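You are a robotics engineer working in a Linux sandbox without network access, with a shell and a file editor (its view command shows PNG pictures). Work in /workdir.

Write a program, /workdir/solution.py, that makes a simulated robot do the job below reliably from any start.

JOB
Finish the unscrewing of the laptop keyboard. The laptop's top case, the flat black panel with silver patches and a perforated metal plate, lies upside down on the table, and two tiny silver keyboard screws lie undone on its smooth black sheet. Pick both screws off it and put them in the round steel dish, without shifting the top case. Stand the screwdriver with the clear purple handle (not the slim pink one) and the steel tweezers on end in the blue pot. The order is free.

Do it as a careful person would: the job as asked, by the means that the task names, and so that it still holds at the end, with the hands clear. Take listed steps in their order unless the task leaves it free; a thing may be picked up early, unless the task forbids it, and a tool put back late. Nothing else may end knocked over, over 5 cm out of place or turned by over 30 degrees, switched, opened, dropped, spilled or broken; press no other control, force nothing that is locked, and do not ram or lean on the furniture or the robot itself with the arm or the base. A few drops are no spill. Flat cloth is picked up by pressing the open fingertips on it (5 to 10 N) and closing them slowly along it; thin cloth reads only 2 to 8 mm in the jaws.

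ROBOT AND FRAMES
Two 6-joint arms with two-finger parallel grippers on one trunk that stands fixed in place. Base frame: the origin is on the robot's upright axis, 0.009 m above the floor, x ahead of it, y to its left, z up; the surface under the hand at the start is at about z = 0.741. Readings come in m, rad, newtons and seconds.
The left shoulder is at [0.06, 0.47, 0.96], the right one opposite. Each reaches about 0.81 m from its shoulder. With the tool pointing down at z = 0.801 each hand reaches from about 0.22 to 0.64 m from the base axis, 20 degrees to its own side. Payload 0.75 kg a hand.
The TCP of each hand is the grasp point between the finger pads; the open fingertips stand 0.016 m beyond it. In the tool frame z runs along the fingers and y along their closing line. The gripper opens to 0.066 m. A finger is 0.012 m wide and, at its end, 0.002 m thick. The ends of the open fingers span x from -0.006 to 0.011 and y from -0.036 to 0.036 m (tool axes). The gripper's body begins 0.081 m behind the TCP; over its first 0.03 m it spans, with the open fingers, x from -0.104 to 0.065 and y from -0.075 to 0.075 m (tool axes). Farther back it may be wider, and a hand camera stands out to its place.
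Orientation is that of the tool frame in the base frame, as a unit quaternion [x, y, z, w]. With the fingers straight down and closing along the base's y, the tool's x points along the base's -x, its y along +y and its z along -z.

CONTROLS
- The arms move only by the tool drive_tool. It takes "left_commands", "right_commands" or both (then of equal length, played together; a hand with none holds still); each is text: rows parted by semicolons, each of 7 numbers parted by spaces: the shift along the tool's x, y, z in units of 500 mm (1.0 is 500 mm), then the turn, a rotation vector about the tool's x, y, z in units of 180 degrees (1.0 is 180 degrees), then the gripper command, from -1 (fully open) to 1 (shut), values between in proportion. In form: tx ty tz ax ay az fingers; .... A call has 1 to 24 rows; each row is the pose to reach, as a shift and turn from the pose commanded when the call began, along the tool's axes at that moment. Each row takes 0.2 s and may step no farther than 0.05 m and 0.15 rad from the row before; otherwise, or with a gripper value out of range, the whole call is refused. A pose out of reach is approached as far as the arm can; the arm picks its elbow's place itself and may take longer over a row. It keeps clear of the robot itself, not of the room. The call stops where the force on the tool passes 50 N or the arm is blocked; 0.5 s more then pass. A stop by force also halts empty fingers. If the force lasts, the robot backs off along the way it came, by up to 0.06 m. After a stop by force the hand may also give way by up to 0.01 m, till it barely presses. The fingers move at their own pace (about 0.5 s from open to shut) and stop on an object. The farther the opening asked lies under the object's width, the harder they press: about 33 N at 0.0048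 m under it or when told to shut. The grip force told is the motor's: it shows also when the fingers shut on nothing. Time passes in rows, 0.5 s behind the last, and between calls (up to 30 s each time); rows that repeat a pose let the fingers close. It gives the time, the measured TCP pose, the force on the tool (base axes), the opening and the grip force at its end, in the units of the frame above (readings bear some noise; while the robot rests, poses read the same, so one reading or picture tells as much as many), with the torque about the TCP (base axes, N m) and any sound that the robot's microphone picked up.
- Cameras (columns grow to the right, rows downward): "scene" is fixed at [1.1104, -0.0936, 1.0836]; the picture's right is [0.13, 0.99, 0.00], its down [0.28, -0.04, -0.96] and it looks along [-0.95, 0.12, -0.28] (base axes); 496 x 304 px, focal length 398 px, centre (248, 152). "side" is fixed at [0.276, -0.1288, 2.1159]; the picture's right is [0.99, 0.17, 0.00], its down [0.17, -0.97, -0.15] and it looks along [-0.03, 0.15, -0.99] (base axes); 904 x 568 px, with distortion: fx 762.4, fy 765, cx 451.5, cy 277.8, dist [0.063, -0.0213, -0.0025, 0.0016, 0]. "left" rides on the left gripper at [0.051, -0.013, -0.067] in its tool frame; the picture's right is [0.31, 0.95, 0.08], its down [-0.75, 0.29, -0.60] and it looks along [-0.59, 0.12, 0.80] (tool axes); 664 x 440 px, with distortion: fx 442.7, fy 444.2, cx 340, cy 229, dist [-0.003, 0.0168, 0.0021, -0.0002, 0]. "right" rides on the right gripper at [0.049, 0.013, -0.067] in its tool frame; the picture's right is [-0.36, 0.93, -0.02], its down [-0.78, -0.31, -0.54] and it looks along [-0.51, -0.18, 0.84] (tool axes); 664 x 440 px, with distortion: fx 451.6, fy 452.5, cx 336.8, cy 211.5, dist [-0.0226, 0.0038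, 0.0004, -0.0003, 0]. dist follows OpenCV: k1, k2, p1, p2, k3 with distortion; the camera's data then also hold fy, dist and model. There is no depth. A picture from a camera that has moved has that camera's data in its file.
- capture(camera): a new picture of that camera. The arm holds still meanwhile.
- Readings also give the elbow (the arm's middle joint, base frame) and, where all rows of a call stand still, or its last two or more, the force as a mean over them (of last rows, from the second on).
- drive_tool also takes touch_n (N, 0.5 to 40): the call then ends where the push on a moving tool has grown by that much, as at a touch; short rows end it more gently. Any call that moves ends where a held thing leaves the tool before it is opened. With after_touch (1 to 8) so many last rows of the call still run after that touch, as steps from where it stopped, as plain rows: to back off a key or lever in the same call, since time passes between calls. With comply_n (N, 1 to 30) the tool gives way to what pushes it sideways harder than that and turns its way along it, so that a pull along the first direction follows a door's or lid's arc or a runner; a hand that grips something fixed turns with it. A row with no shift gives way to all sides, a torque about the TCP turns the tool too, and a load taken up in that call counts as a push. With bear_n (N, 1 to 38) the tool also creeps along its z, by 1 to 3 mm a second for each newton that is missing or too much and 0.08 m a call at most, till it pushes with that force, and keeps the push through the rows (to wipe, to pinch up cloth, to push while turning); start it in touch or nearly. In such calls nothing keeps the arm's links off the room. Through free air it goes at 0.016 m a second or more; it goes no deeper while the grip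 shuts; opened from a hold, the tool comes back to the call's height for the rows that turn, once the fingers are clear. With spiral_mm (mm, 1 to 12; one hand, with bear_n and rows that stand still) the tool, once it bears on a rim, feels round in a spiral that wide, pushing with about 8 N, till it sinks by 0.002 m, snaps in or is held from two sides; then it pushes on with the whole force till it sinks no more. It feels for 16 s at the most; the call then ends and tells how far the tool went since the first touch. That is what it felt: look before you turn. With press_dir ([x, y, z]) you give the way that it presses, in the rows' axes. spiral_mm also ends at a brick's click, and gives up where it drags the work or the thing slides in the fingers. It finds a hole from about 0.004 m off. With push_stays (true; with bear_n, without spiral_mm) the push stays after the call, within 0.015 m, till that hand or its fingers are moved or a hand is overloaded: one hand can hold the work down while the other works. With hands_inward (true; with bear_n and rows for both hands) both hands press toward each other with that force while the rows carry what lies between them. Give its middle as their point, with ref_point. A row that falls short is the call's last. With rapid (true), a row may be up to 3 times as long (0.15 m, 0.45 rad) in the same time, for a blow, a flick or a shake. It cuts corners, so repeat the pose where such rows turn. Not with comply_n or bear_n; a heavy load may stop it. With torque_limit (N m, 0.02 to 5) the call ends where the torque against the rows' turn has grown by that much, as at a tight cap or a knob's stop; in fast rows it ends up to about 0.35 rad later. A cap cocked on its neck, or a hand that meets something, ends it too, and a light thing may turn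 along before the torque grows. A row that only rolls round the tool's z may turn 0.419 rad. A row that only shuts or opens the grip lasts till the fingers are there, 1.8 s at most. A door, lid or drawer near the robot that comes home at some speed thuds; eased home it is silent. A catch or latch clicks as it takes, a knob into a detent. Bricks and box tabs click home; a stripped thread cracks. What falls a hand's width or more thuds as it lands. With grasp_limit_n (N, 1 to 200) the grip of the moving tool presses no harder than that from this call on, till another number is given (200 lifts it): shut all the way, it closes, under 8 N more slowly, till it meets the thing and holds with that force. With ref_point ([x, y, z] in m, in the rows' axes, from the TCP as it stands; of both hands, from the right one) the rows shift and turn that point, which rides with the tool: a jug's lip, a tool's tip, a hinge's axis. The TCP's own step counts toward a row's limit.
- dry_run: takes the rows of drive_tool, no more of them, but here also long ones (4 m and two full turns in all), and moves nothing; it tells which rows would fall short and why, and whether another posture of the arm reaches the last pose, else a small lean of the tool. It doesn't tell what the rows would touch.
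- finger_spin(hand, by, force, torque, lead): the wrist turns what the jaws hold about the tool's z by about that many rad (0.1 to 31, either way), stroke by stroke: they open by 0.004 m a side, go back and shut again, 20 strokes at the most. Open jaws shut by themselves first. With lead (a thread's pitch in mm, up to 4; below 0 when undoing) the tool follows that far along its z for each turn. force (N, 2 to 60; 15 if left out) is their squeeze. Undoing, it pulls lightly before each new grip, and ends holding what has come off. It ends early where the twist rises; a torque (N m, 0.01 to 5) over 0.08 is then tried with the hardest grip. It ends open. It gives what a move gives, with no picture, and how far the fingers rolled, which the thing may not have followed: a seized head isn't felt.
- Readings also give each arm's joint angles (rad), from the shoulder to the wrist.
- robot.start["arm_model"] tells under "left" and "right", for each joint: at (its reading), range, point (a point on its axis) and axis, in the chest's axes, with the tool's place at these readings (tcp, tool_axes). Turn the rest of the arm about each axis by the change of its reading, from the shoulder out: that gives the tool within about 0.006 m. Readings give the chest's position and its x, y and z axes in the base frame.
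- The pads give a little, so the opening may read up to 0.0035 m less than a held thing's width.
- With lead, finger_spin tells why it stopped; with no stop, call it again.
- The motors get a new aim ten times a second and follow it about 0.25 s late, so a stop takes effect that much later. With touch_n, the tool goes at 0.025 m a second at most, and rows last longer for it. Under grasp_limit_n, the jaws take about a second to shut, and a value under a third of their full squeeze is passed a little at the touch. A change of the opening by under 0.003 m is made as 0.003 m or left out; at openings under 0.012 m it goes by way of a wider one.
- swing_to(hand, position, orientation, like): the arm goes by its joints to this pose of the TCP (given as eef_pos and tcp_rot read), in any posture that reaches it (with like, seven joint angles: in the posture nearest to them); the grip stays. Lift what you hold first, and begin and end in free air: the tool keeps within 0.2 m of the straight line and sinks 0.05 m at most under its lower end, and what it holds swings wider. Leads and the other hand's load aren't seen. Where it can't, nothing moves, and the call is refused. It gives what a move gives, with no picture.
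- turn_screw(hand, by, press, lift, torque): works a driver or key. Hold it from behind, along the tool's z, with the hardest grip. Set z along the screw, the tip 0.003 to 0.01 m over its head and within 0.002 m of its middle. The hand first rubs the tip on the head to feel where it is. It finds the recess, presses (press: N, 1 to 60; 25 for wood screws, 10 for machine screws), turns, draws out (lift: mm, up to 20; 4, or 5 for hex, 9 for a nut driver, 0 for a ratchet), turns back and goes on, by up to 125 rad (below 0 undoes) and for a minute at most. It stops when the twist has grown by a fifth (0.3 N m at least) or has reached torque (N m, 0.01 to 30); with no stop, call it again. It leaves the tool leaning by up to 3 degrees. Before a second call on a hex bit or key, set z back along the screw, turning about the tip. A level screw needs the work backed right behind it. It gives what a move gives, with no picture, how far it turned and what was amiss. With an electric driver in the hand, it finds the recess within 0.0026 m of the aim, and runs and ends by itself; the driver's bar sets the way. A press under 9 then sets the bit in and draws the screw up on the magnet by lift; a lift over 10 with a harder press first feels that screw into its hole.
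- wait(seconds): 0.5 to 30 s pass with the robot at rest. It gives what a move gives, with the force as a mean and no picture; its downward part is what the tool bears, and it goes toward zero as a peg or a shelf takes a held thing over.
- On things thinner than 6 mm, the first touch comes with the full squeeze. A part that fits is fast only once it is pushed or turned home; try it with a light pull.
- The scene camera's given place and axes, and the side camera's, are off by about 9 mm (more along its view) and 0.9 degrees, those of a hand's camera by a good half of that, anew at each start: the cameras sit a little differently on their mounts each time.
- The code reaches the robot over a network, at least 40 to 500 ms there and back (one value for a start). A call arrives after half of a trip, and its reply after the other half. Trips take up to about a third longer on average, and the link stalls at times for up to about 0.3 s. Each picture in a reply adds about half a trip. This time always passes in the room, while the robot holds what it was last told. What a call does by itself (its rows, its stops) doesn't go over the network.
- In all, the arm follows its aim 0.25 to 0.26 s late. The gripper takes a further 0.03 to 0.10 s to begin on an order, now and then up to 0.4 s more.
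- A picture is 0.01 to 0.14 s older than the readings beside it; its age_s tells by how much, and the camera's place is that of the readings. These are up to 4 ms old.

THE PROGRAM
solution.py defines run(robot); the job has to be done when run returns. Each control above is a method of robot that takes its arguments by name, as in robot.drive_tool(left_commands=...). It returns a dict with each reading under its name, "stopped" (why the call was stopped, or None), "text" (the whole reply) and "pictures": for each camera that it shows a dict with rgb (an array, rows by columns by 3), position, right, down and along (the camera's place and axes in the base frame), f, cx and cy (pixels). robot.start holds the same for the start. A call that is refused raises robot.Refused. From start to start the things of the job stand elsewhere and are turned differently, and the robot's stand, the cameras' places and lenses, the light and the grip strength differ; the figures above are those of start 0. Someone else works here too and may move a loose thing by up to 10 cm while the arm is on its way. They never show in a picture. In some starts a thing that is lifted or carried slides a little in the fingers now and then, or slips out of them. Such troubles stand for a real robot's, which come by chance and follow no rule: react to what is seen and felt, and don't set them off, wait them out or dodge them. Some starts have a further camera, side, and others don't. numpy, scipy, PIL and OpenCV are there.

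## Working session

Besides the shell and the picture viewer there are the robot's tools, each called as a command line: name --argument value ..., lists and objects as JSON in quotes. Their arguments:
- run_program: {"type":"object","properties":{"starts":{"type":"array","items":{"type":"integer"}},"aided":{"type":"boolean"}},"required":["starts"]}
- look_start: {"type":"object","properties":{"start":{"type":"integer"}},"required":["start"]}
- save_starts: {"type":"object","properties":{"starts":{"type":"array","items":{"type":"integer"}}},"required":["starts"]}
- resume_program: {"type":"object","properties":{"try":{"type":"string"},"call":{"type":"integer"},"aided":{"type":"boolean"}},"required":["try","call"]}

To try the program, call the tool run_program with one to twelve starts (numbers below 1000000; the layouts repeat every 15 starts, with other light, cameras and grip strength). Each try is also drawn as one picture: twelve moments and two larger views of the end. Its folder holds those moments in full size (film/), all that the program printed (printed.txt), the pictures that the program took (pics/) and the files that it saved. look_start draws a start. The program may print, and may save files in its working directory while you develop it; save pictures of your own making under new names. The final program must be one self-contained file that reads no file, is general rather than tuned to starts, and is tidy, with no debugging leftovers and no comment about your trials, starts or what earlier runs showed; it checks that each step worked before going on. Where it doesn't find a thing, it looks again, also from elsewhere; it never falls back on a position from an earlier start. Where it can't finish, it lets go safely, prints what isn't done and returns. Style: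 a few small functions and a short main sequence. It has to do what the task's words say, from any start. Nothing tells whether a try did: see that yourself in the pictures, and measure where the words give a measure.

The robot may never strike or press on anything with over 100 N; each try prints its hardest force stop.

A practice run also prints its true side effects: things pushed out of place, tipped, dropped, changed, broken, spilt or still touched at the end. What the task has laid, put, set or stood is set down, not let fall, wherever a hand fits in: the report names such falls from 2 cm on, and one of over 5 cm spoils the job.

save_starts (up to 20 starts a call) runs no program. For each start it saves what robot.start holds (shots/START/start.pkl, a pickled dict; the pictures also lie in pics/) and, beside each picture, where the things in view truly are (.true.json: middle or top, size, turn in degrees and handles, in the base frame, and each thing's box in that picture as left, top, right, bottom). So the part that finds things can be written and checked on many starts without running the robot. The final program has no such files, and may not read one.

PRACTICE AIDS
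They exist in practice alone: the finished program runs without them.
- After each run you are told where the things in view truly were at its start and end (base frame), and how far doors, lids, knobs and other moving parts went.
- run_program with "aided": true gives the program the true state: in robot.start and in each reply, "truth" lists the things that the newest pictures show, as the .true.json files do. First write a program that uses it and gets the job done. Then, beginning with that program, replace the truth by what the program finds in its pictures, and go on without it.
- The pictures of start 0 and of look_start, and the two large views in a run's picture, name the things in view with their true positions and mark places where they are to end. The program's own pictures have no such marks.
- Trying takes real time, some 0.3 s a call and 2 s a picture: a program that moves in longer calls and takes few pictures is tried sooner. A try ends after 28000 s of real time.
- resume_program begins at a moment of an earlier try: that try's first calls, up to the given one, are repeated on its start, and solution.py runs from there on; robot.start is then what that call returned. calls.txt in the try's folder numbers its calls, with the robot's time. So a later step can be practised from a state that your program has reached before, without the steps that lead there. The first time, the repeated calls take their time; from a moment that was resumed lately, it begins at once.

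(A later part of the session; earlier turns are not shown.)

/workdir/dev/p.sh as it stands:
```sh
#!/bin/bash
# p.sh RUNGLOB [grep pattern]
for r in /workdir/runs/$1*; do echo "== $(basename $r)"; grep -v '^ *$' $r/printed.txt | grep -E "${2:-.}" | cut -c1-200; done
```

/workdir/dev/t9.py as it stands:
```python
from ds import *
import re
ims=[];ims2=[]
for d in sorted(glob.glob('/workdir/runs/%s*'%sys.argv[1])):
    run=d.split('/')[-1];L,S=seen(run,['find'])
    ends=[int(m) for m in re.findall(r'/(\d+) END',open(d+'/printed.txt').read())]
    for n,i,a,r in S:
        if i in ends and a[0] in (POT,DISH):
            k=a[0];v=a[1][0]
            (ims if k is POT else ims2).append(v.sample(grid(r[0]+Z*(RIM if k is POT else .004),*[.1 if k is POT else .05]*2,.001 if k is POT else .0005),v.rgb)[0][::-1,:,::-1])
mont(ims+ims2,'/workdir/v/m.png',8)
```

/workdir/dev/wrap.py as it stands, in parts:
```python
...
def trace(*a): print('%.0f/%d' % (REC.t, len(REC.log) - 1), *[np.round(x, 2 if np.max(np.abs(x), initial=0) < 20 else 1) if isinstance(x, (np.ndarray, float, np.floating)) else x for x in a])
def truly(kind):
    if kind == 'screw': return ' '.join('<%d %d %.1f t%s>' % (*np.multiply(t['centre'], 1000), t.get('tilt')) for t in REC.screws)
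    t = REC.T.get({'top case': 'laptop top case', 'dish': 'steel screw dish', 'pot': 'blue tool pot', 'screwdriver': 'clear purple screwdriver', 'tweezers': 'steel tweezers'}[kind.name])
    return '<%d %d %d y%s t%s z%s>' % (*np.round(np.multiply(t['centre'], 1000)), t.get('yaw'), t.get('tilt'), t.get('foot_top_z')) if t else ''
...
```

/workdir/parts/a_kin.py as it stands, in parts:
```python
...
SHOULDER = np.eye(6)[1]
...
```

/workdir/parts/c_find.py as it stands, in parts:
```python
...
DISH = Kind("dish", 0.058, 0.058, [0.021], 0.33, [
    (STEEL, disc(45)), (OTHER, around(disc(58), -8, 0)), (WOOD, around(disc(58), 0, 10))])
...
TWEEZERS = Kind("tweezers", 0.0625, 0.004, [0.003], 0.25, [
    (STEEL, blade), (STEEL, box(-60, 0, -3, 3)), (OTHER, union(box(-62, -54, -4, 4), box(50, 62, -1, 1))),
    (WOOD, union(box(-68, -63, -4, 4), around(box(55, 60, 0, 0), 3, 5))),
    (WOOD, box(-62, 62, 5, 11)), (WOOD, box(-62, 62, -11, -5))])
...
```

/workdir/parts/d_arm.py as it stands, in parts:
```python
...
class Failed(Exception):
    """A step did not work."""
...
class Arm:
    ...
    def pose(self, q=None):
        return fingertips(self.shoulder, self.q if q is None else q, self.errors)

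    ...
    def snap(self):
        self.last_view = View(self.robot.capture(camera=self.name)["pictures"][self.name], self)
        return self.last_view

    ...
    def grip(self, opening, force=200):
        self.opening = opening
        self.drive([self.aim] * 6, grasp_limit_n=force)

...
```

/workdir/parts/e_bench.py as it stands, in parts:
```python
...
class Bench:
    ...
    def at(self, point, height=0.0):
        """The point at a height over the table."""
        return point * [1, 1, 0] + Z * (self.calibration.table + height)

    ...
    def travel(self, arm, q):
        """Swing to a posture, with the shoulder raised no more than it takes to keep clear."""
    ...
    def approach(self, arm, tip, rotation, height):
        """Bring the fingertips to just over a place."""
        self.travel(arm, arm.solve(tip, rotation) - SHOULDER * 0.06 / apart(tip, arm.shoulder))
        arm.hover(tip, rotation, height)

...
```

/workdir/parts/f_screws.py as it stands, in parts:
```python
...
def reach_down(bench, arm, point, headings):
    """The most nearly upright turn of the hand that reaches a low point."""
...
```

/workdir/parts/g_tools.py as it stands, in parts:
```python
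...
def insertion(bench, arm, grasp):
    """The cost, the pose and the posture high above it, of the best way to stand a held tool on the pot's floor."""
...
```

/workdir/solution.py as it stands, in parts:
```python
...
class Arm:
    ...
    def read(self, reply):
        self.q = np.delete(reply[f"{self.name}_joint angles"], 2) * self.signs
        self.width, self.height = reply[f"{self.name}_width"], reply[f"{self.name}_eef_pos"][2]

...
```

run_program --starts '[108,109,110,111,112,113,114,115]'

```text
start 108: the program ran to its end; ended at 398 s after 304 calls; force stops 0; side effects: none; picture: runs/023_start108/film.png
truly, at the start (base frame, m): steel screw dish middle [0.26, -0.882, 0.771], turned -68.0 degrees; clear purple screwdriver middle [0.393, -0.708, 0.765], turned 106.0 degrees; blue tool pot middle [0.426, -0.911, 0.802], turned 160.0 degrees; steel tweezers middle [0.196, -1.054, 0.76], turned -41.0 degrees; keyboard ribbon end middle [0.031, -0.896, 0.781], turned to -0.0 degrees (shut 0.0, open 80.0); touchpad ribbon end middle [0.101, -0.867, 0.775], turned to -0.0 degrees (shut 0.0, open 80.0); keyboard ribbon fold middle [0.027, -0.882, 0.776], turned to -1.6 degrees (shut 0.0, open 80.0); touchpad ribbon fold middle [0.082, -0.856, 0.77], turned to -0.0 degrees (shut 0.0, open 80.0); keyboard ribbon root middle [0.025, -0.871, 0.771], turned to -1.8 degrees (shut 0.0, open 80.0); touchpad ribbon root middle [0.057, -0.868, 0.768], turned to -0.5 degrees (shut 0.0, open 80.0); laptop top case middle [0.009, -0.809, 0.764], turned -174.0 degrees; silver foil tape middle [-0.011, -0.837, 0.766], turned to -0.0 degrees (shut 0.0, open 150.0); old laptop keyboard middle [0.007, -0.803, 0.763], turned -174.0 degrees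; tweezer leaf middle [0.192, -1.051, 0.765], turned to -0.0 degrees (shut 0.0, open 3.0)
truly, at the end (base frame, m): steel screw dish middle [0.26, -0.882, 0.771], turned -68.0 degrees; clear purple screwdriver middle [0.436, -0.914, 0.817], turned 120.0 degrees; blue tool pot middle [0.426, -0.911, 0.802], turned 160.0 degrees; steel tweezers middle [0.425, -0.918, 0.813], turned 121.0 degrees
truly, parts that move: keyboard ribbon end turns from 0 (shut) to 80 (open) degrees: -0 at the start, -0.3 to -0 on the way, -0.3 at the end; touchpad ribbon end turns from 0 (shut) to 80 (open) degrees: -0 at the start, -0.1 to -0 on the way, -0.1 at the end; keyboard ribbon fold turns from 0 (shut) to 80 (open) degrees: -1.6 at the start, -2.4 to -1.6 on the way, -2.4 at the end; touchpad ribbon fold turns from 0 (shut) to 80 (open) degrees: -0 at the start, -0.5 to -0 on the way, -0.5 at the end; keyboard ribbon root turns from 0 (shut) to 80 (open) degrees: -1.8 at the start, -2.5 to -1.8 on the way, -2.5 at the end; touchpad ribbon root turns from 0 (shut) to 80 (open) degrees: -0.5 at the start, -1.1 to -0.5 on the way, -1.1 at the end; silver foil tape turns from 0 (shut) to 150 (open) degrees: -0 at the start, -0 to -0 on the way, -0 at the end; tweezer leaf turns from 0 (shut) to 3 (open) degrees: -0 at the start, -0 to 0.9 on the way, -0 at the end

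start 109: the program ran to its end; ended at 570 s after 352 calls; force stops 0; side effects: none; picture: runs/023_start109/film.png
truly, at the start (base frame, m): steel screw dish middle [0.266, 0.066, 0.766], turned 175.0 degrees; clear purple screwdriver middle [0.374, 0.363, 0.76], turned 61.0 degrees; blue tool pot middle [0.48, 0.212, 0.797], turned -105.0 degrees; steel tweezers middle [0.523, -0.124, 0.755], turned 26.0 degrees; old laptop keyboard middle [0.316, -0.167, 0.758], turned -89.0 degrees; touchpad ribbon fold middle [0.376, -0.097, 0.765], turned to -0.0 degrees (shut 0.0, open 80.0); touchpad ribbon end middle [0.389, -0.079, 0.77], turned to -0.0 degrees (shut 0.0, open 80.0); laptop top case middle [0.323, -0.166, 0.759], turned -89.0 degrees; keyboard ribbon fold middle [0.397, -0.154, 0.771], turned to -1.6 degrees (shut 0.0, open 80.0); silver foil tape middle [0.349, -0.188, 0.761], turned to -0.0 degrees (shut 0.0, open 150.0); keyboard ribbon end middle [0.412, -0.151, 0.776], turned to -0.0 degrees (shut 0.0, open 80.0); keyboard ribbon root middle [0.387, -0.156, 0.766], turned to -1.8 degrees (shut 0.0, open 80.0); touchpad ribbon root middle [0.387, -0.123, 0.763], turned to -0.5 degrees (shut 0.0, open 80.0); left laptop speaker middle [0.571, 0.256, 0.761], turned -71.0 degrees; right laptop speaker middle [0.603, 0.14, 0.761], turned -71.0 degrees; memory module middle [0.614, 0.25, 0.762], turned -71.0 degrees
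truly, at the end (base frame, m): steel screw dish middle [0.266, 0.066, 0.766], turned 175.0 degrees; clear purple screwdriver middle [0.478, 0.222, 0.812], turned -41.0 degrees; blue tool pot middle [0.48, 0.212, 0.797], turned -105.0 degrees; steel tweezers middle [0.472, 0.209, 0.812], turned 61.0 degrees; tweezer leaf middle [0.471, 0.203, 0.813], turned to -0.0 degrees (shut 0.0, open 3.0)
truly, parts that move: touchpad ribbon fold turns from 0 (shut) to 80 (open) degrees: -0 at the start, -0.3 to -0 on the way, -0.3 at the end; touchpad ribbon end turns from 0 (shut) to 80 (open) degrees: -0 at the start, -0 to -0 on the way, -0 at the end; keyboard ribbon fold turns from 0 (shut) to 80 (open) degrees: -1.6 at the start, -2.1 to -1.6 on the way, -2.1 at the end; silver foil tape turns from 0 (shut) to 150 (open) degrees: -0 at the start, -0 to -0 on the way, -0 at the end; keyboard ribbon end turns from 0 (shut) to 80 (open) degrees: -0 at the start, -0.2 to -0 on the way, -0.2 at the end; keyboard ribbon root turns from 0 (shut) to 80 (open) degrees: -1.8 at the start, -2.3 to -1.8 on the way, -2.3 at the end; touchpad ribbon root turns from 0 (shut) to 80 (open) degrees: -0.5 at the start, -0.9 to -0.5 on the way, -0.9 at the end; laptop screen lid turns from 0 (shut) to 130 (open) degrees: 94.2 at the start, 94.2 to 94.2 on the way, 94.2 at the end

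start 110: the program ran to its end; ended at 532 s after 386 calls; force stops 0; side effects: none; picture: runs/023_start110/film.png
truly, at the start (base frame, m): steel screw dish middle [0.269, 0.144, 0.756], turned 170.0 degrees; clear purple screwdriver middle [0.287, 0.361, 0.75], turned 59.0 degrees; blue tool pot middle [0.466, 0.137, 0.787], turned 172.0 degrees; steel tweezers middle [0.536, 0.001, 0.745], turned 25.0 degrees; touchpad ribbon end middle [0.409, -0.024, 0.76], turned to -0.0 degrees (shut 0.0, open 80.0); touchpad ribbon fold middle [0.397, -0.043, 0.755], turned to -0.0 degrees (shut 0.0, open 80.0); keyboard ribbon end middle [0.437, -0.095, 0.766], turned to -0.0 degrees (shut 0.0, open 80.0); keyboard ribbon fold middle [0.422, -0.098, 0.761], turned to -1.6 degrees (shut 0.0, open 80.0); touchpad ribbon root middle [0.41, -0.069, 0.753], turned to -0.5 degrees (shut 0.0, open 80.0); keyboard ribbon root middle [0.412, -0.101, 0.756], turned to -1.8 degrees (shut 0.0, open 80.0); laptop top case middle [0.35, -0.116, 0.749], turned -85.0 degrees; old laptop keyboard middle [0.343, -0.117, 0.748], turned -85.0 degrees; silver foil tape middle [0.377, -0.136, 0.751], turned to -0.0 degrees (shut 0.0, open 150.0); tweezer leaf middle [0.531, -0.001, 0.75], turned to -0.0 degrees (shut 0.0, open 3.0); yellow-capped precision screwdriver middle [0.681, 0.043, 0.75], turned 7.0 degrees; screwdriver bit middle [0.699, 0.021, 0.746], turned 34.0 degrees
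truly, at the end (base frame, m): keyboard screw middle [0.27, 0.153, 0.75], turned 76.0 degrees; steel screw dish middle [0.269, 0.138, 0.756], turned 170.0 degrees; keyboard screw middle [0.271, 0.127, 0.75], turned -119.0 degrees; clear purple screwdriver middle [0.469, 0.129, 0.802], turned 145.0 degrees; blue tool pot middle [0.466, 0.137, 0.787], turned 172.0 degrees; steel tweezers middle [0.475, 0.138, 0.798], turned -122.0 degrees
truly, parts that move: touchpad ribbon end turns from 0 (shut) to 80 (open) degrees: -0 at the start, -0 to -0 on the way, -0 at the end; touchpad ribbon fold turns from 0 (shut) to 80 (open) degrees: -0 at the start, -0.3 to -0 on the way, -0.3 at the end; keyboard ribbon end turns from 0 (shut) to 80 (open) degrees: -0 at the start, -0.2 to -0 on the way, -0.2 at the end; keyboard ribbon fold turns from 0 (shut) to 80 (open) degrees: -1.6 at the start, -2.1 to -1.6 on the way, -2.1 at the end; touchpad ribbon root turns from 0 (shut) to 80 (open) degrees: -0.5 at the start, -0.8 to -0.5 on the way, -0.8 at the end; keyboard ribbon root turns from 0 (shut) to 80 (open) degrees: -1.8 at the start, -2.2 to -1.8 on the way, -2.2 at the end; silver foil tape turns from 0 (shut) to 150 (open) degrees: -0 at the start, -0 to -0 on the way, -0 at the end; tweezer leaf turns from 0 (shut) to 3 (open) degrees: -0 at the start, -0 to -0 on the way, -0 at the end

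start 111: the program ran to its end; ended at 406 s after 320 calls; force stops 0; side effects: none; picture: runs/023_start111/film.png
truly, at the start (base frame, m): steel screw dish middle [0.469, -0.595, 0.769], turned -99.0 degrees; clear purple screwdriver middle [0.726, -0.58, 0.763], turned -21.0 degrees; blue tool pot middle [0.511, -0.768, 0.801], turned 94.0 degrees
truly, at the end (base frame, m): steel screw dish middle [0.466, -0.598, 0.769], turned -99.0 degrees; clear purple screwdriver middle [0.507, -0.759, 0.816], turned -34.0 degrees; blue tool pot middle [0.511, -0.767, 0.801], turned 94.0 degrees; steel tweezers middle [0.52, -0.774, 0.812], turned 148.0 degrees
truly, parts that move: touchpad ribbon fold turns from 0 (shut) to 80 (open) degrees: -0 at the start, -0.4 to -0 on the way, -0.4 at the end; touchpad ribbon root turns from 0 (shut) to 80 (open) degrees: -0.5 at the start, -1 to -0.5 on the way, -1 at the end; keyboard ribbon end turns from 0 (shut) to 80 (open) degrees: -0 at the start, -0.2 to -0 on the way, -0.2 at the end; keyboard ribbon fold turns from 0 (shut) to 80 (open) degrees: -1.6 at the start, -2.3 to -1.6 on the way, -2.3 at the end; keyboard ribbon root turns from 0 (shut) to 80 (open) degrees: -1.8 at the start, -2.4 to -1.8 on the way, -2.4 at the end; silver foil tape turns from 0 (shut) to 150 (open) degrees: -0 at the start, -0 to -0 on the way, -0 at the end; tweezer leaf turns from 0 (shut) to 3 (open) degrees: -0 at the start, -0 to 0.4 on the way, -0 at the end; touchpad ribbon end turns from 0 (shut) to 80 (open) degrees: -0 at the start, -0.1 to -0 on the way, -0.1 at the end

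start 112: the program ran to its end; ended at 582 s after 367 calls; force stops 0; side effects: none; picture: runs/023_start112/film.png
truly, at the start (base frame, m): steel screw dish middle [0.266, 0.159, 0.753], turned -142.0 degrees; clear purple screwdriver middle [0.321, 0.322, 0.747], turned -30.0 degrees; blue tool pot middle [0.453, 0.174, 0.784], turned -37.0 degrees; steel tweezers middle [0.548, 0.019, 0.742], turned 77.0 degrees; touchpad ribbon end middle [0.404, -0.038, 0.756], turned to -0.0 degrees (shut 0.0, open 80.0); touchpad ribbon fold middle [0.392, -0.056, 0.752], turned to -0.0 degrees (shut 0.0, open 80.0); old laptop keyboard middle [0.336, -0.129, 0.745], turned -87.0 degrees; touchpad ribbon root middle [0.404, -0.082, 0.75], turned to -0.5 degrees (shut 0.0, open 80.0); keyboard ribbon fold middle [0.416, -0.112, 0.758], turned to -1.6 degrees (shut 0.0, open 80.0); keyboard ribbon end middle [0.43, -0.109, 0.763], turned to -0.0 degrees (shut 0.0, open 80.0); laptop top case middle [0.343, -0.128, 0.746], turned -87.0 degrees; keyboard ribbon root middle [0.405, -0.115, 0.753], turned to -1.8 degrees (shut 0.0, open 80.0); silver foil tape middle [0.369, -0.148, 0.748], turned to -0.0 degrees (shut 0.0, open 150.0); right laptop speaker middle [0.535, 0.326, 0.748], turned -127.0 degrees; hard drive middle [0.572, 0.267, 0.748], turned -127.0 degrees; tweezer leaf middle [0.547, 0.014, 0.747], turned to -0.0 degrees (shut 0.0, open 3.0)
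truly, at the end (base frame, m): keyboard screw middle [0.266, 0.162, 0.747], turned 126.0 degrees; steel screw dish middle [0.266, 0.149, 0.753], turned -142.0 degrees; keyboard screw middle [0.265, 0.143, 0.747], turned -88.0 degrees; clear purple screwdriver middle [0.463, 0.173, 0.799], turned 139.0 degrees; blue tool pot middle [0.453, 0.174, 0.784], turned -37.0 degrees; steel tweezers middle [0.458, 0.159, 0.796], turned 39.0 degrees
truly, parts that move: touchpad ribbon end turns from 0 (shut) to 80 (open) degrees: -0 at the start, -0.1 to -0 on the way, -0.1 at the end; touchpad ribbon fold turns from 0 (shut) to 80 (open) degrees: -0 at the start, -0.4 to -0 on the way, -0.4 at the end; touchpad ribbon root turns from 0 (shut) to 80 (open) degrees: -0.5 at the start, -0.9 to -0.5 on the way, -0.9 at the end; keyboard ribbon fold turns from 0 (shut) to 80 (open) degrees: -1.6 at the start, -2.2 to -1.6 on the way, -2.2 at the end; keyboard ribbon end turns from 0 (shut) to 80 (open) degrees: -0 at the start, -0.2 to -0 on the way, -0.2 at the end; keyboard ribbon root turns from 0 (shut) to 80 (open) degrees: -1.8 at the start, -2.3 to -1.8 on the way, -2.3 at the end; silver foil tape turns from 0 (shut) to 150 (open) degrees: -0 at the start, -0 to -0 on the way, -0 at the end; tweezer leaf turns from 0 (shut) to 3 (open) degrees: -0 at the start, -0 to -0 on the way, -0 at the end

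start 113: the program ran to its end; ended at 481 s after 319 calls; force stops 0; side effects: none; picture: runs/023_start113/film.png
truly, at the start (base frame, m): steel screw dish middle [0.265, 0.019, 0.752], turned -94.0 degrees; clear purple screwdriver middle [0.426, 0.147, 0.746], turned -50.0 degrees; blue tool pot middle [0.442, 0.026, 0.783], turned 88.0 degrees; steel tweezers middle [0.475, -0.157, 0.741], turned -81.0 degrees; touchpad ribbon end middle [0.375, -0.178, 0.756], turned to -0.0 degrees (shut 0.0, open 80.0); touchpad ribbon fold middle [0.359, -0.193, 0.751], turned to -0.0 degrees (shut 0.0, open 80.0); keyboard ribbon end middle [0.384, -0.253, 0.762], turned to -0.0 degrees (shut 0.0, open 80.0); touchpad ribbon root middle [0.364, -0.221, 0.749], turned to -0.5 degrees (shut 0.0, open 80.0); keyboard ribbon fold middle [0.369, -0.253, 0.757], turned to -1.6 degrees (shut 0.0, open 80.0); keyboard ribbon root middle [0.358, -0.253, 0.752], turned to -1.8 degrees (shut 0.0, open 80.0); laptop top case middle [0.294, -0.251, 0.745], turned -100.0 degrees; old laptop keyboard middle [0.287, -0.251, 0.744], turned -100.0 degrees; silver foil tape middle [0.315, -0.277, 0.747], turned to -0.0 degrees (shut 0.0, open 150.0); tweezer leaf middle [0.475, -0.152, 0.746], turned to -0.0 degrees (shut 0.0, open 3.0); right laptop speaker middle [0.585, 0.056, 0.747], turned -95.0 degrees; left laptop speaker middle [0.603, 0.175, 0.747], turned -95.0 degrees
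truly, at the end (base frame, m): keyboard screw middle [0.269, 0.03, 0.746], turned 92.0 degrees; steel screw dish middle [0.265, 0.018, 0.752], turned -94.0 degrees; clear purple screwdriver middle [0.446, 0.019, 0.798], turned 144.0 degrees; blue tool pot middle [0.442, 0.026, 0.783], turned 88.0 degrees; steel tweezers middle [0.45, 0.028, 0.795], turned -132.0 degrees; keyboard ribbon end middle [0.385, -0.253, 0.762], turned to -0.2 degrees (shut 0.0, open 80.0); silver foil tape middle [0.316, -0.277, 0.747], turned to -0.0 degrees (shut 0.0, open 150.0); keyboard ribbon fold middle [0.37, -0.253, 0.757], turned to -2.3 degrees (shut 0.0, open 80.0); keyboard ribbon root middle [0.359, -0.253, 0.752], turned to -2.5 degrees (shut 0.0, open 80.0)
truly, parts that move: touchpad ribbon end turns from 0 (shut) to 80 (open) degrees: -0 at the start, -0.1 to -0 on the way, -0.1 at the end; touchpad ribbon fold turns from 0 (shut) to 80 (open) degrees: -0 at the start, -0.4 to -0 on the way, -0.4 at the end; keyboard ribbon end turns from 0 (shut) to 80 (open) degrees: -0 at the start, -0.2 to -0 on the way, -0.2 at the end; touchpad ribbon root turns from 0 (shut) to 80 (open) degrees: -0.5 at the start, -1 to -0.5 on the way, -1 at the end; keyboard ribbon fold turns from 0 (shut) to 80 (open) degrees: -1.6 at the start, -2.3 to -1.6 on the way, -2.3 at the end; keyboard ribbon root turns from 0 (shut) to 80 (open) degrees: -1.8 at the start, -2.5 to -1.8 on the way, -2.5 at the end; silver foil tape turns from 0 (shut) to 150 (open) degrees: -0 at the start, -0 to -0 on the way, -0 at the end; tweezer leaf turns from 0 (shut) to 3 (open) degrees: -0 at the start, -0 to 1.2 on the way, -0 at the end

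start 114: the program ran to its end; ended at 492 s after 319 calls; force stops 0; side effects: none; picture: runs/023_start114/film.png
truly, at the start (base frame, m): steel screw dish middle [0.36, 0.025, 0.766], turned 94.0 degrees; clear purple screwdriver middle [0.373, 0.166, 0.76], turned -145.0 degrees; blue tool pot middle [0.499, 0.167, 0.797], turned 120.0 degrees; steel tweezers middle [0.518, -0.176, 0.755], turned -81.0 degrees; touchpad ribbon end middle [0.413, -0.133, 0.769], turned to -0.0 degrees (shut 0.0, open 80.0); touchpad ribbon fold middle [0.397, -0.149, 0.765], turned to -0.0 degrees (shut 0.0, open 80.0); touchpad ribbon root middle [0.403, -0.176, 0.763], turned to -0.5 degrees (shut 0.0, open 80.0); keyboard ribbon end middle [0.423, -0.208, 0.776], turned to -0.0 degrees (shut 0.0, open 80.0); keyboard ribbon fold middle [0.408, -0.208, 0.771], turned to -1.6 degrees (shut 0.0, open 80.0); old laptop keyboard middle [0.326, -0.208, 0.757], turned -99.0 degrees; keyboard ribbon root middle [0.397, -0.208, 0.766], turned to -1.8 degrees (shut 0.0, open 80.0); laptop top case middle [0.333, -0.208, 0.759], turned -99.0 degrees; silver foil tape middle [0.355, -0.234, 0.761], turned to -0.0 degrees (shut 0.0, open 150.0); tweezer leaf middle [0.517, -0.171, 0.759], turned to -0.0 degrees (shut 0.0, open 3.0); right laptop speaker middle [0.626, 0.105, 0.761], turned -77.0 degrees; left laptop speaker middle [0.605, 0.223, 0.761], turned -77.0 degrees
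truly, at the end (base frame, m): keyboard screw middle [0.362, 0.036, 0.76], turned -173.0 degrees; steel screw dish middle [0.36, 0.025, 0.766], turned 94.0 degrees; keyboard screw middle [0.361, 0.014, 0.76], turned 155.0 degrees; clear purple screwdriver middle [0.509, 0.169, 0.812], turned 151.0 degrees; blue tool pot middle [0.499, 0.167, 0.797], turned 120.0 degrees; steel tweezers middle [0.496, 0.163, 0.808], turned 55.0 degrees; silver foil tape middle [0.355, -0.234, 0.761], turned to -0.0 degrees (shut 0.0, open 150.0)
truly, parts that move: touchpad ribbon end turns from 0 (shut) to 80 (open) degrees: -0 at the start, -0.1 to -0 on the way, -0.1 at the end; touchpad ribbon fold turns from 0 (shut) to 80 (open) degrees: -0 at the start, -0.4 to -0 on the way, -0.4 at the end; touchpad ribbon root turns from 0 (shut) to 80 (open) degrees: -0.5 at the start, -1 to -0.5 on the way, -1 at the end; keyboard ribbon end turns from 0 (shut) to 80 (open) degrees: -0 at the start, -0.2 to -0 on the way, -0.2 at the end; keyboard ribbon fold turns from 0 (shut) to 80 (open) degrees: -1.6 at the start, -2.3 to -1.6 on the way, -2.3 at the end; keyboard ribbon root turns from 0 (shut) to 80 (open) degrees: -1.8 at the start, -2.4 to -1.8 on the way, -2.4 at the end; silver foil tape turns from 0 (shut) to 150 (open) degrees: -0 at the start, -0 to -0 on the way, -0 at the end; tweezer leaf turns from 0 (shut) to 3 (open) degrees: -0 at the start, -0 to 0.4 on the way, -0 at the end

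start 115: the program ran to its end; ended at 474 s after 324 calls; force stops 0; side effects: none; picture: runs/023_start115/film.png
truly, at the start (base frame, m): steel screw dish middle [0.368, 0.671, 0.771], turned 59.0 degrees; clear purple screwdriver middle [0.182, 0.838, 0.765], turned -50.0 degrees; blue tool pot middle [0.417, 0.827, 0.802], turned -92.0 degrees; steel tweezers middle [0.643, 0.766, 0.76], turned 124.0 degrees; old laptop keyboard middle [0.563, 0.549, 0.763], turned -34.0 degrees
truly, at the end (base frame, m): steel screw dish middle [0.369, 0.671, 0.771], turned 59.0 degrees; clear purple screwdriver middle [0.407, 0.825, 0.817], turned 47.0 degrees; blue tool pot middle [0.417, 0.827, 0.802], turned -92.0 degrees; steel tweezers middle [0.425, 0.834, 0.813], turned -141.0 degrees; old laptop keyboard middle [0.564, 0.549, 0.763], turned -33.0 degrees
truly, parts that move: touchpad ribbon end turns from 0 (shut) to 80 (open) degrees: -0 at the start, -0 to -0 on the way, -0 at the end; touchpad ribbon fold turns from 0 (shut) to 80 (open) degrees: -0 at the start, -0.3 to -0 on the way, -0.3 at the end; touchpad ribbon root turns from 0 (shut) to 80 (open) degrees: -0.5 at the start, -0.8 to -0.5 on the way, -0.8 at the end; keyboard ribbon fold turns from 0 (shut) to 80 (open) degrees: -1.6 at the start, -2.1 to -1.6 on the way, -2.1 at the end; keyboard ribbon root turns from 0 (shut) to 80 (open) degrees: -1.8 at the start, -2.2 to -1.8 on the way, -2.2 at the end; keyboard ribbon end turns from 0 (shut) to 80 (open) degrees: -0 at the start, -0.2 to -0 on the way, -0.2 at the end; laptop screen lid turns from 0 (shut) to 130 (open) degrees: 94.2 at the start, 94.2 to 94.2 on the way, 94.2 at the end; tweezer leaf turns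 from 0 (shut) to 3 (open) degrees: -0 at the start, -0 to 3.3 on the way, -0 at the end
```

```bash
cd /workdir; dev/p.sh 023 "^[a-zA-QS-Z]|plan"  | tr '\n' '|' | sed 's/==/\n==/g'; echo; cd dev; python3 t9.py 023
```

```text
== 023_start108|251/209 plan 0.59 right 114.5 [5. 0.] 1.0|329/257 plan 1.33 right 109.5 [-5.  0.] 1.0|Done.|
== 023_start109|340/228 plan 0.83 right 114.5 [20.  0.] 0.94|tweezers into the pot: the tool has been moved|382/248 plan 1.8 right 104.5 [25.  -2.4] 0.91|477/297 plan 0.92 left 109.5 [25.  0.] 0.91|Done.|
== 023_start110|321/254 plan 0.77 right 114.5 [20.  0.] 0.94|STOPPED 276 stopped in row 7 (right hand): the held thing left the tool; the commanded pose is now the measured one|tweezers into the pot: stopped in row 7 (right hand): the held thing left the tool; the commanded pose is now the measured one|368/285 plan 1.11 right 114.5 [20.  0.] -0.94|448/331 plan 1.27 left 109.5 [-10.   0.] 0.98|Done.|
== 023_start111|254/219 plan 0.67 right 114.5 [0. 0.] 1.0|328/269 plan 0.89 right 109.5 [25.  0.] 0.91|Done.|
== 023_start112|340/232 plan 0.82 right 114.5 [20.  0.] 0.94|STOPPED 254 stopped (right hand): the held thing left the tool; the commanded pose is now the measured one|tweezers into the pot: stopped (right hand): the held thing left the tool; the commanded pose is now the measured one|388/262 plan 1.15 right 114.5 [25.  0.] 0.91|481/311 plan 1.42 left 109.5 [-5.   -5.71] 1.0|Done.|
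== 023_start113|303/220 plan 0.77 right 114.5 [-5.  0.] 1.0|386/269 plan 1.07 left 109.5 [5. 0.] 1.0|Done.|
== 023_start114|326/221 plan 1.14 right 114.5 [10.  0.] 0.98|414/272 plan 1.28 left 109.5 [ 0.   11.46] 1.0|Done.|
== 023_start115|316/231 plan 1.67 left 114.5 [-5.   -2.85] 1.0|403/279 plan 0.81 left 109.5 [25.  0.] 0.91|Done.|
```

View /workdir/v/m.png

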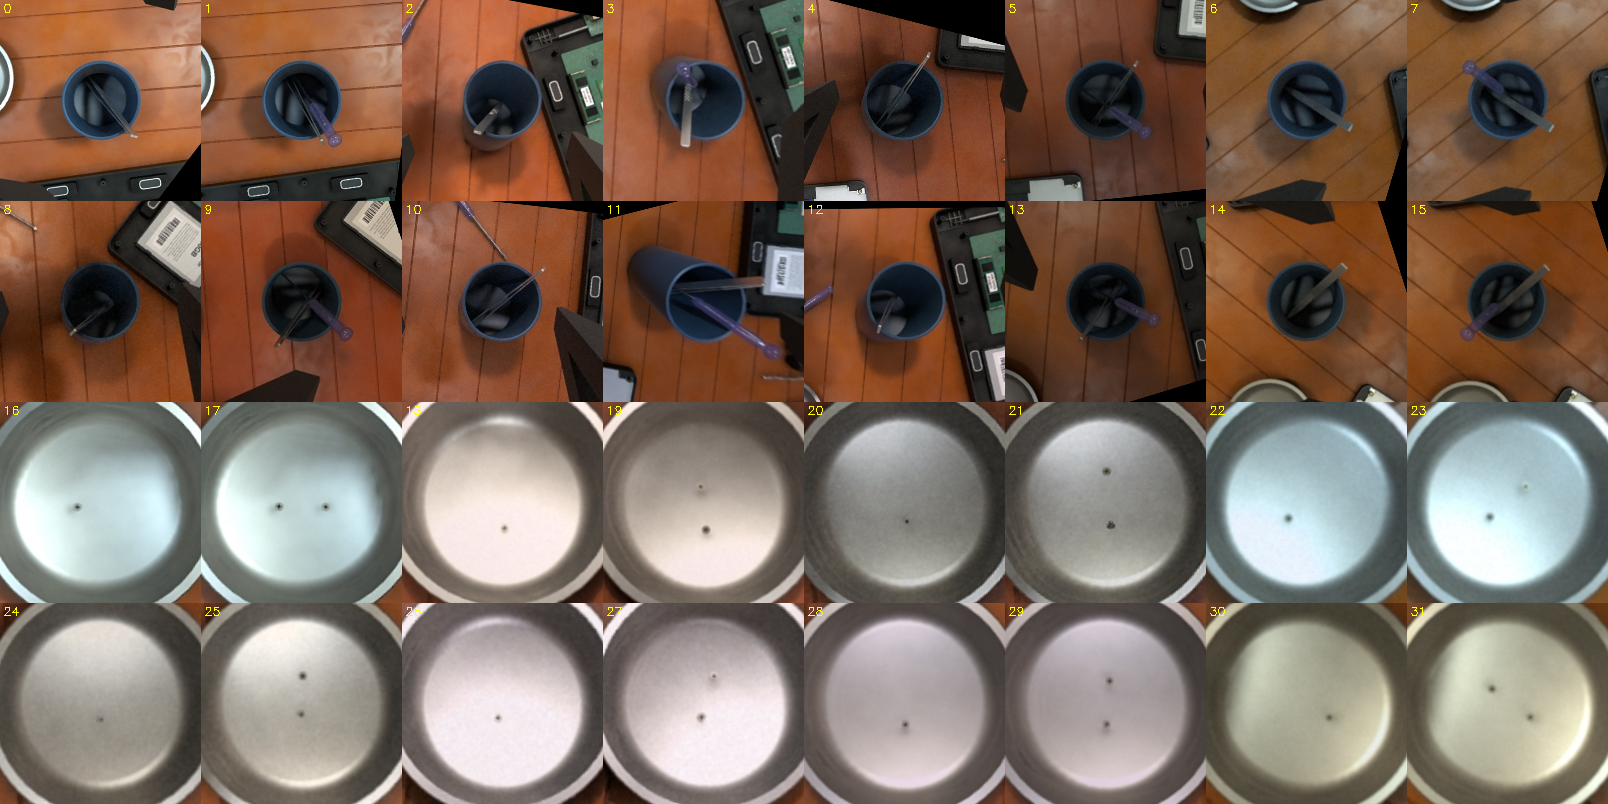

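```bash
cd /workdir; cat > dev/build.py <<'E'
import glob,sys,re
src=''.join(open(f).read() for f in sorted(glob.glob('/workdir/parts/*.py')))
if sys.argv[1]=='final':
    src=''.join(l for l in src.splitlines(True) if not l.lstrip().startswith('trace(') and '# dev' not in l)
    assert not re.search(r'\btrace\(|\btruly\(',src)
else:
    src+=''.join(open(f).read() for f in sys.argv[2:])+open('/workdir/dev/wrap.py').read()
compile(src,'solution.py','exec');open('/workdir/solution.py','w').write(src);print(len(src.splitlines()),'lines, longest',max(map(len,src.splitlines())))
E
python3 dev/build.py final; dev/p.sh 023_start110 | sed -n '/321.254/,/368.285/p'; dev/p.sh 023_start112 | sed -n '/340.232/,/388.262/p'; ls runs | tail -3
```

```text
1052 lines, longest 137
321/254 locate tweezers [536.5   5.6 743.1] 25.5 0.83 
321/254 plan 0.77 right 114.5 [20.  0.] 0.94
337/260 line_up 0 [-0.33 -0.36 -0.17]
337/261 shifted 0.01 0.83 
348/274 touch [-1.7  0.3  0.3 -3.8 -1.1 -5.9 -0.6 -3.3 -0.2 -1.1  0.  -0.1  0. ] 11.91
348/274 at [ 0.56 -1.9   0.31]
351/275 width 7.6
STOPPED 276 stopped in row 7 (right hand): the held thing left the tool; the commanded pose is now the measured one
tweezers into the pot: stopped in row 7 (right hand): the held thing left the tool; the commanded pose is now the measured one
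364/282 locate pot [463.5 139.6 743.1] 0.0 0.46 
368/285 locate tweezers [542.5  17.6 743.1] 26.0 0.82 
340/232 locate tweezers [546.5  14.7 741.1] 76.5 0.56 
340/232 plan 0.82 right 114.5 [20.  0.] 0.94
352/237 line_up 0 [0.27 0.17 0.09]
352/238 shifted 0.03 1.0 
367/251 touch [-2.4 -3.9 -1.  -0.5 -4.4  0.  -5.9 -1.4 -0.7 -2.  -0.1 -0.3  0.2] 12.95
367/251 at [-0.74  0.57  1.38]
370/252 width 7.6
STOPPED 254 stopped (right hand): the held thing left the tool; the commanded pose is now the measured one
tweezers into the pot: stopped (right hand): the held thing left the tool; the commanded pose is now the measured one
384/259 locate pot [453.5 172.2 740.8] 0.0 0.65 
388/262 locate tweezers [559.   17.2 740.8] 78.5 0.68 
023_start113
023_start114
023_start115
```

```bash
cd /workdir; cat > dev/x5.py <<'E'

# ---- experiment: deliberate drops, to exercise the recovery paths
_lay, _lower, _n_drop = lay_in_dish, lower_into_pot, {'s': 0, 't': 0}
def _drop(arm, what):
    arm.grip(0.014 + arm.width); arm.grip(0); arm.robot.capture(camera='scene'); arm.snap()
    trace('DROPPED', arm.pose()[0] * 1000, truly(what)); raise Failed('dropped on purpose')
def lay_in_dish(bench, arm, offset):
    _n_drop['s'] += 1
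    if _n_drop['s'] == 1: _drop(arm, 'screw')
    if _n_drop['s'] == 3:
        spot = bench.at(0.35 * arm.held.tip + 0.65 * bench.things[DISH.name].centre)
        tip, rotation = reach_down(bench, arm, spot, np.radians(np.arange(0, 360, 15)))
        bench.approach(arm, tip, rotation, 0.05); _drop(arm, 'screw')
    return _lay(bench, arm, offset)
def lower_into_pot(bench, arm):
    _n_drop['t'] += 1
    if _n_drop['t'] == 1:
        high = insertion(bench, arm, arm.held)[3]
        bench.travel(arm, arm.q + 0.25 * (high - arm.q) - 0.05 * SHOULDER); _drop(arm, TWEEZERS)
    return _lower(bench, arm)
E
python3 dev/build.py dev dev/x5.py
```

```text
1146 lines, longest 232
```

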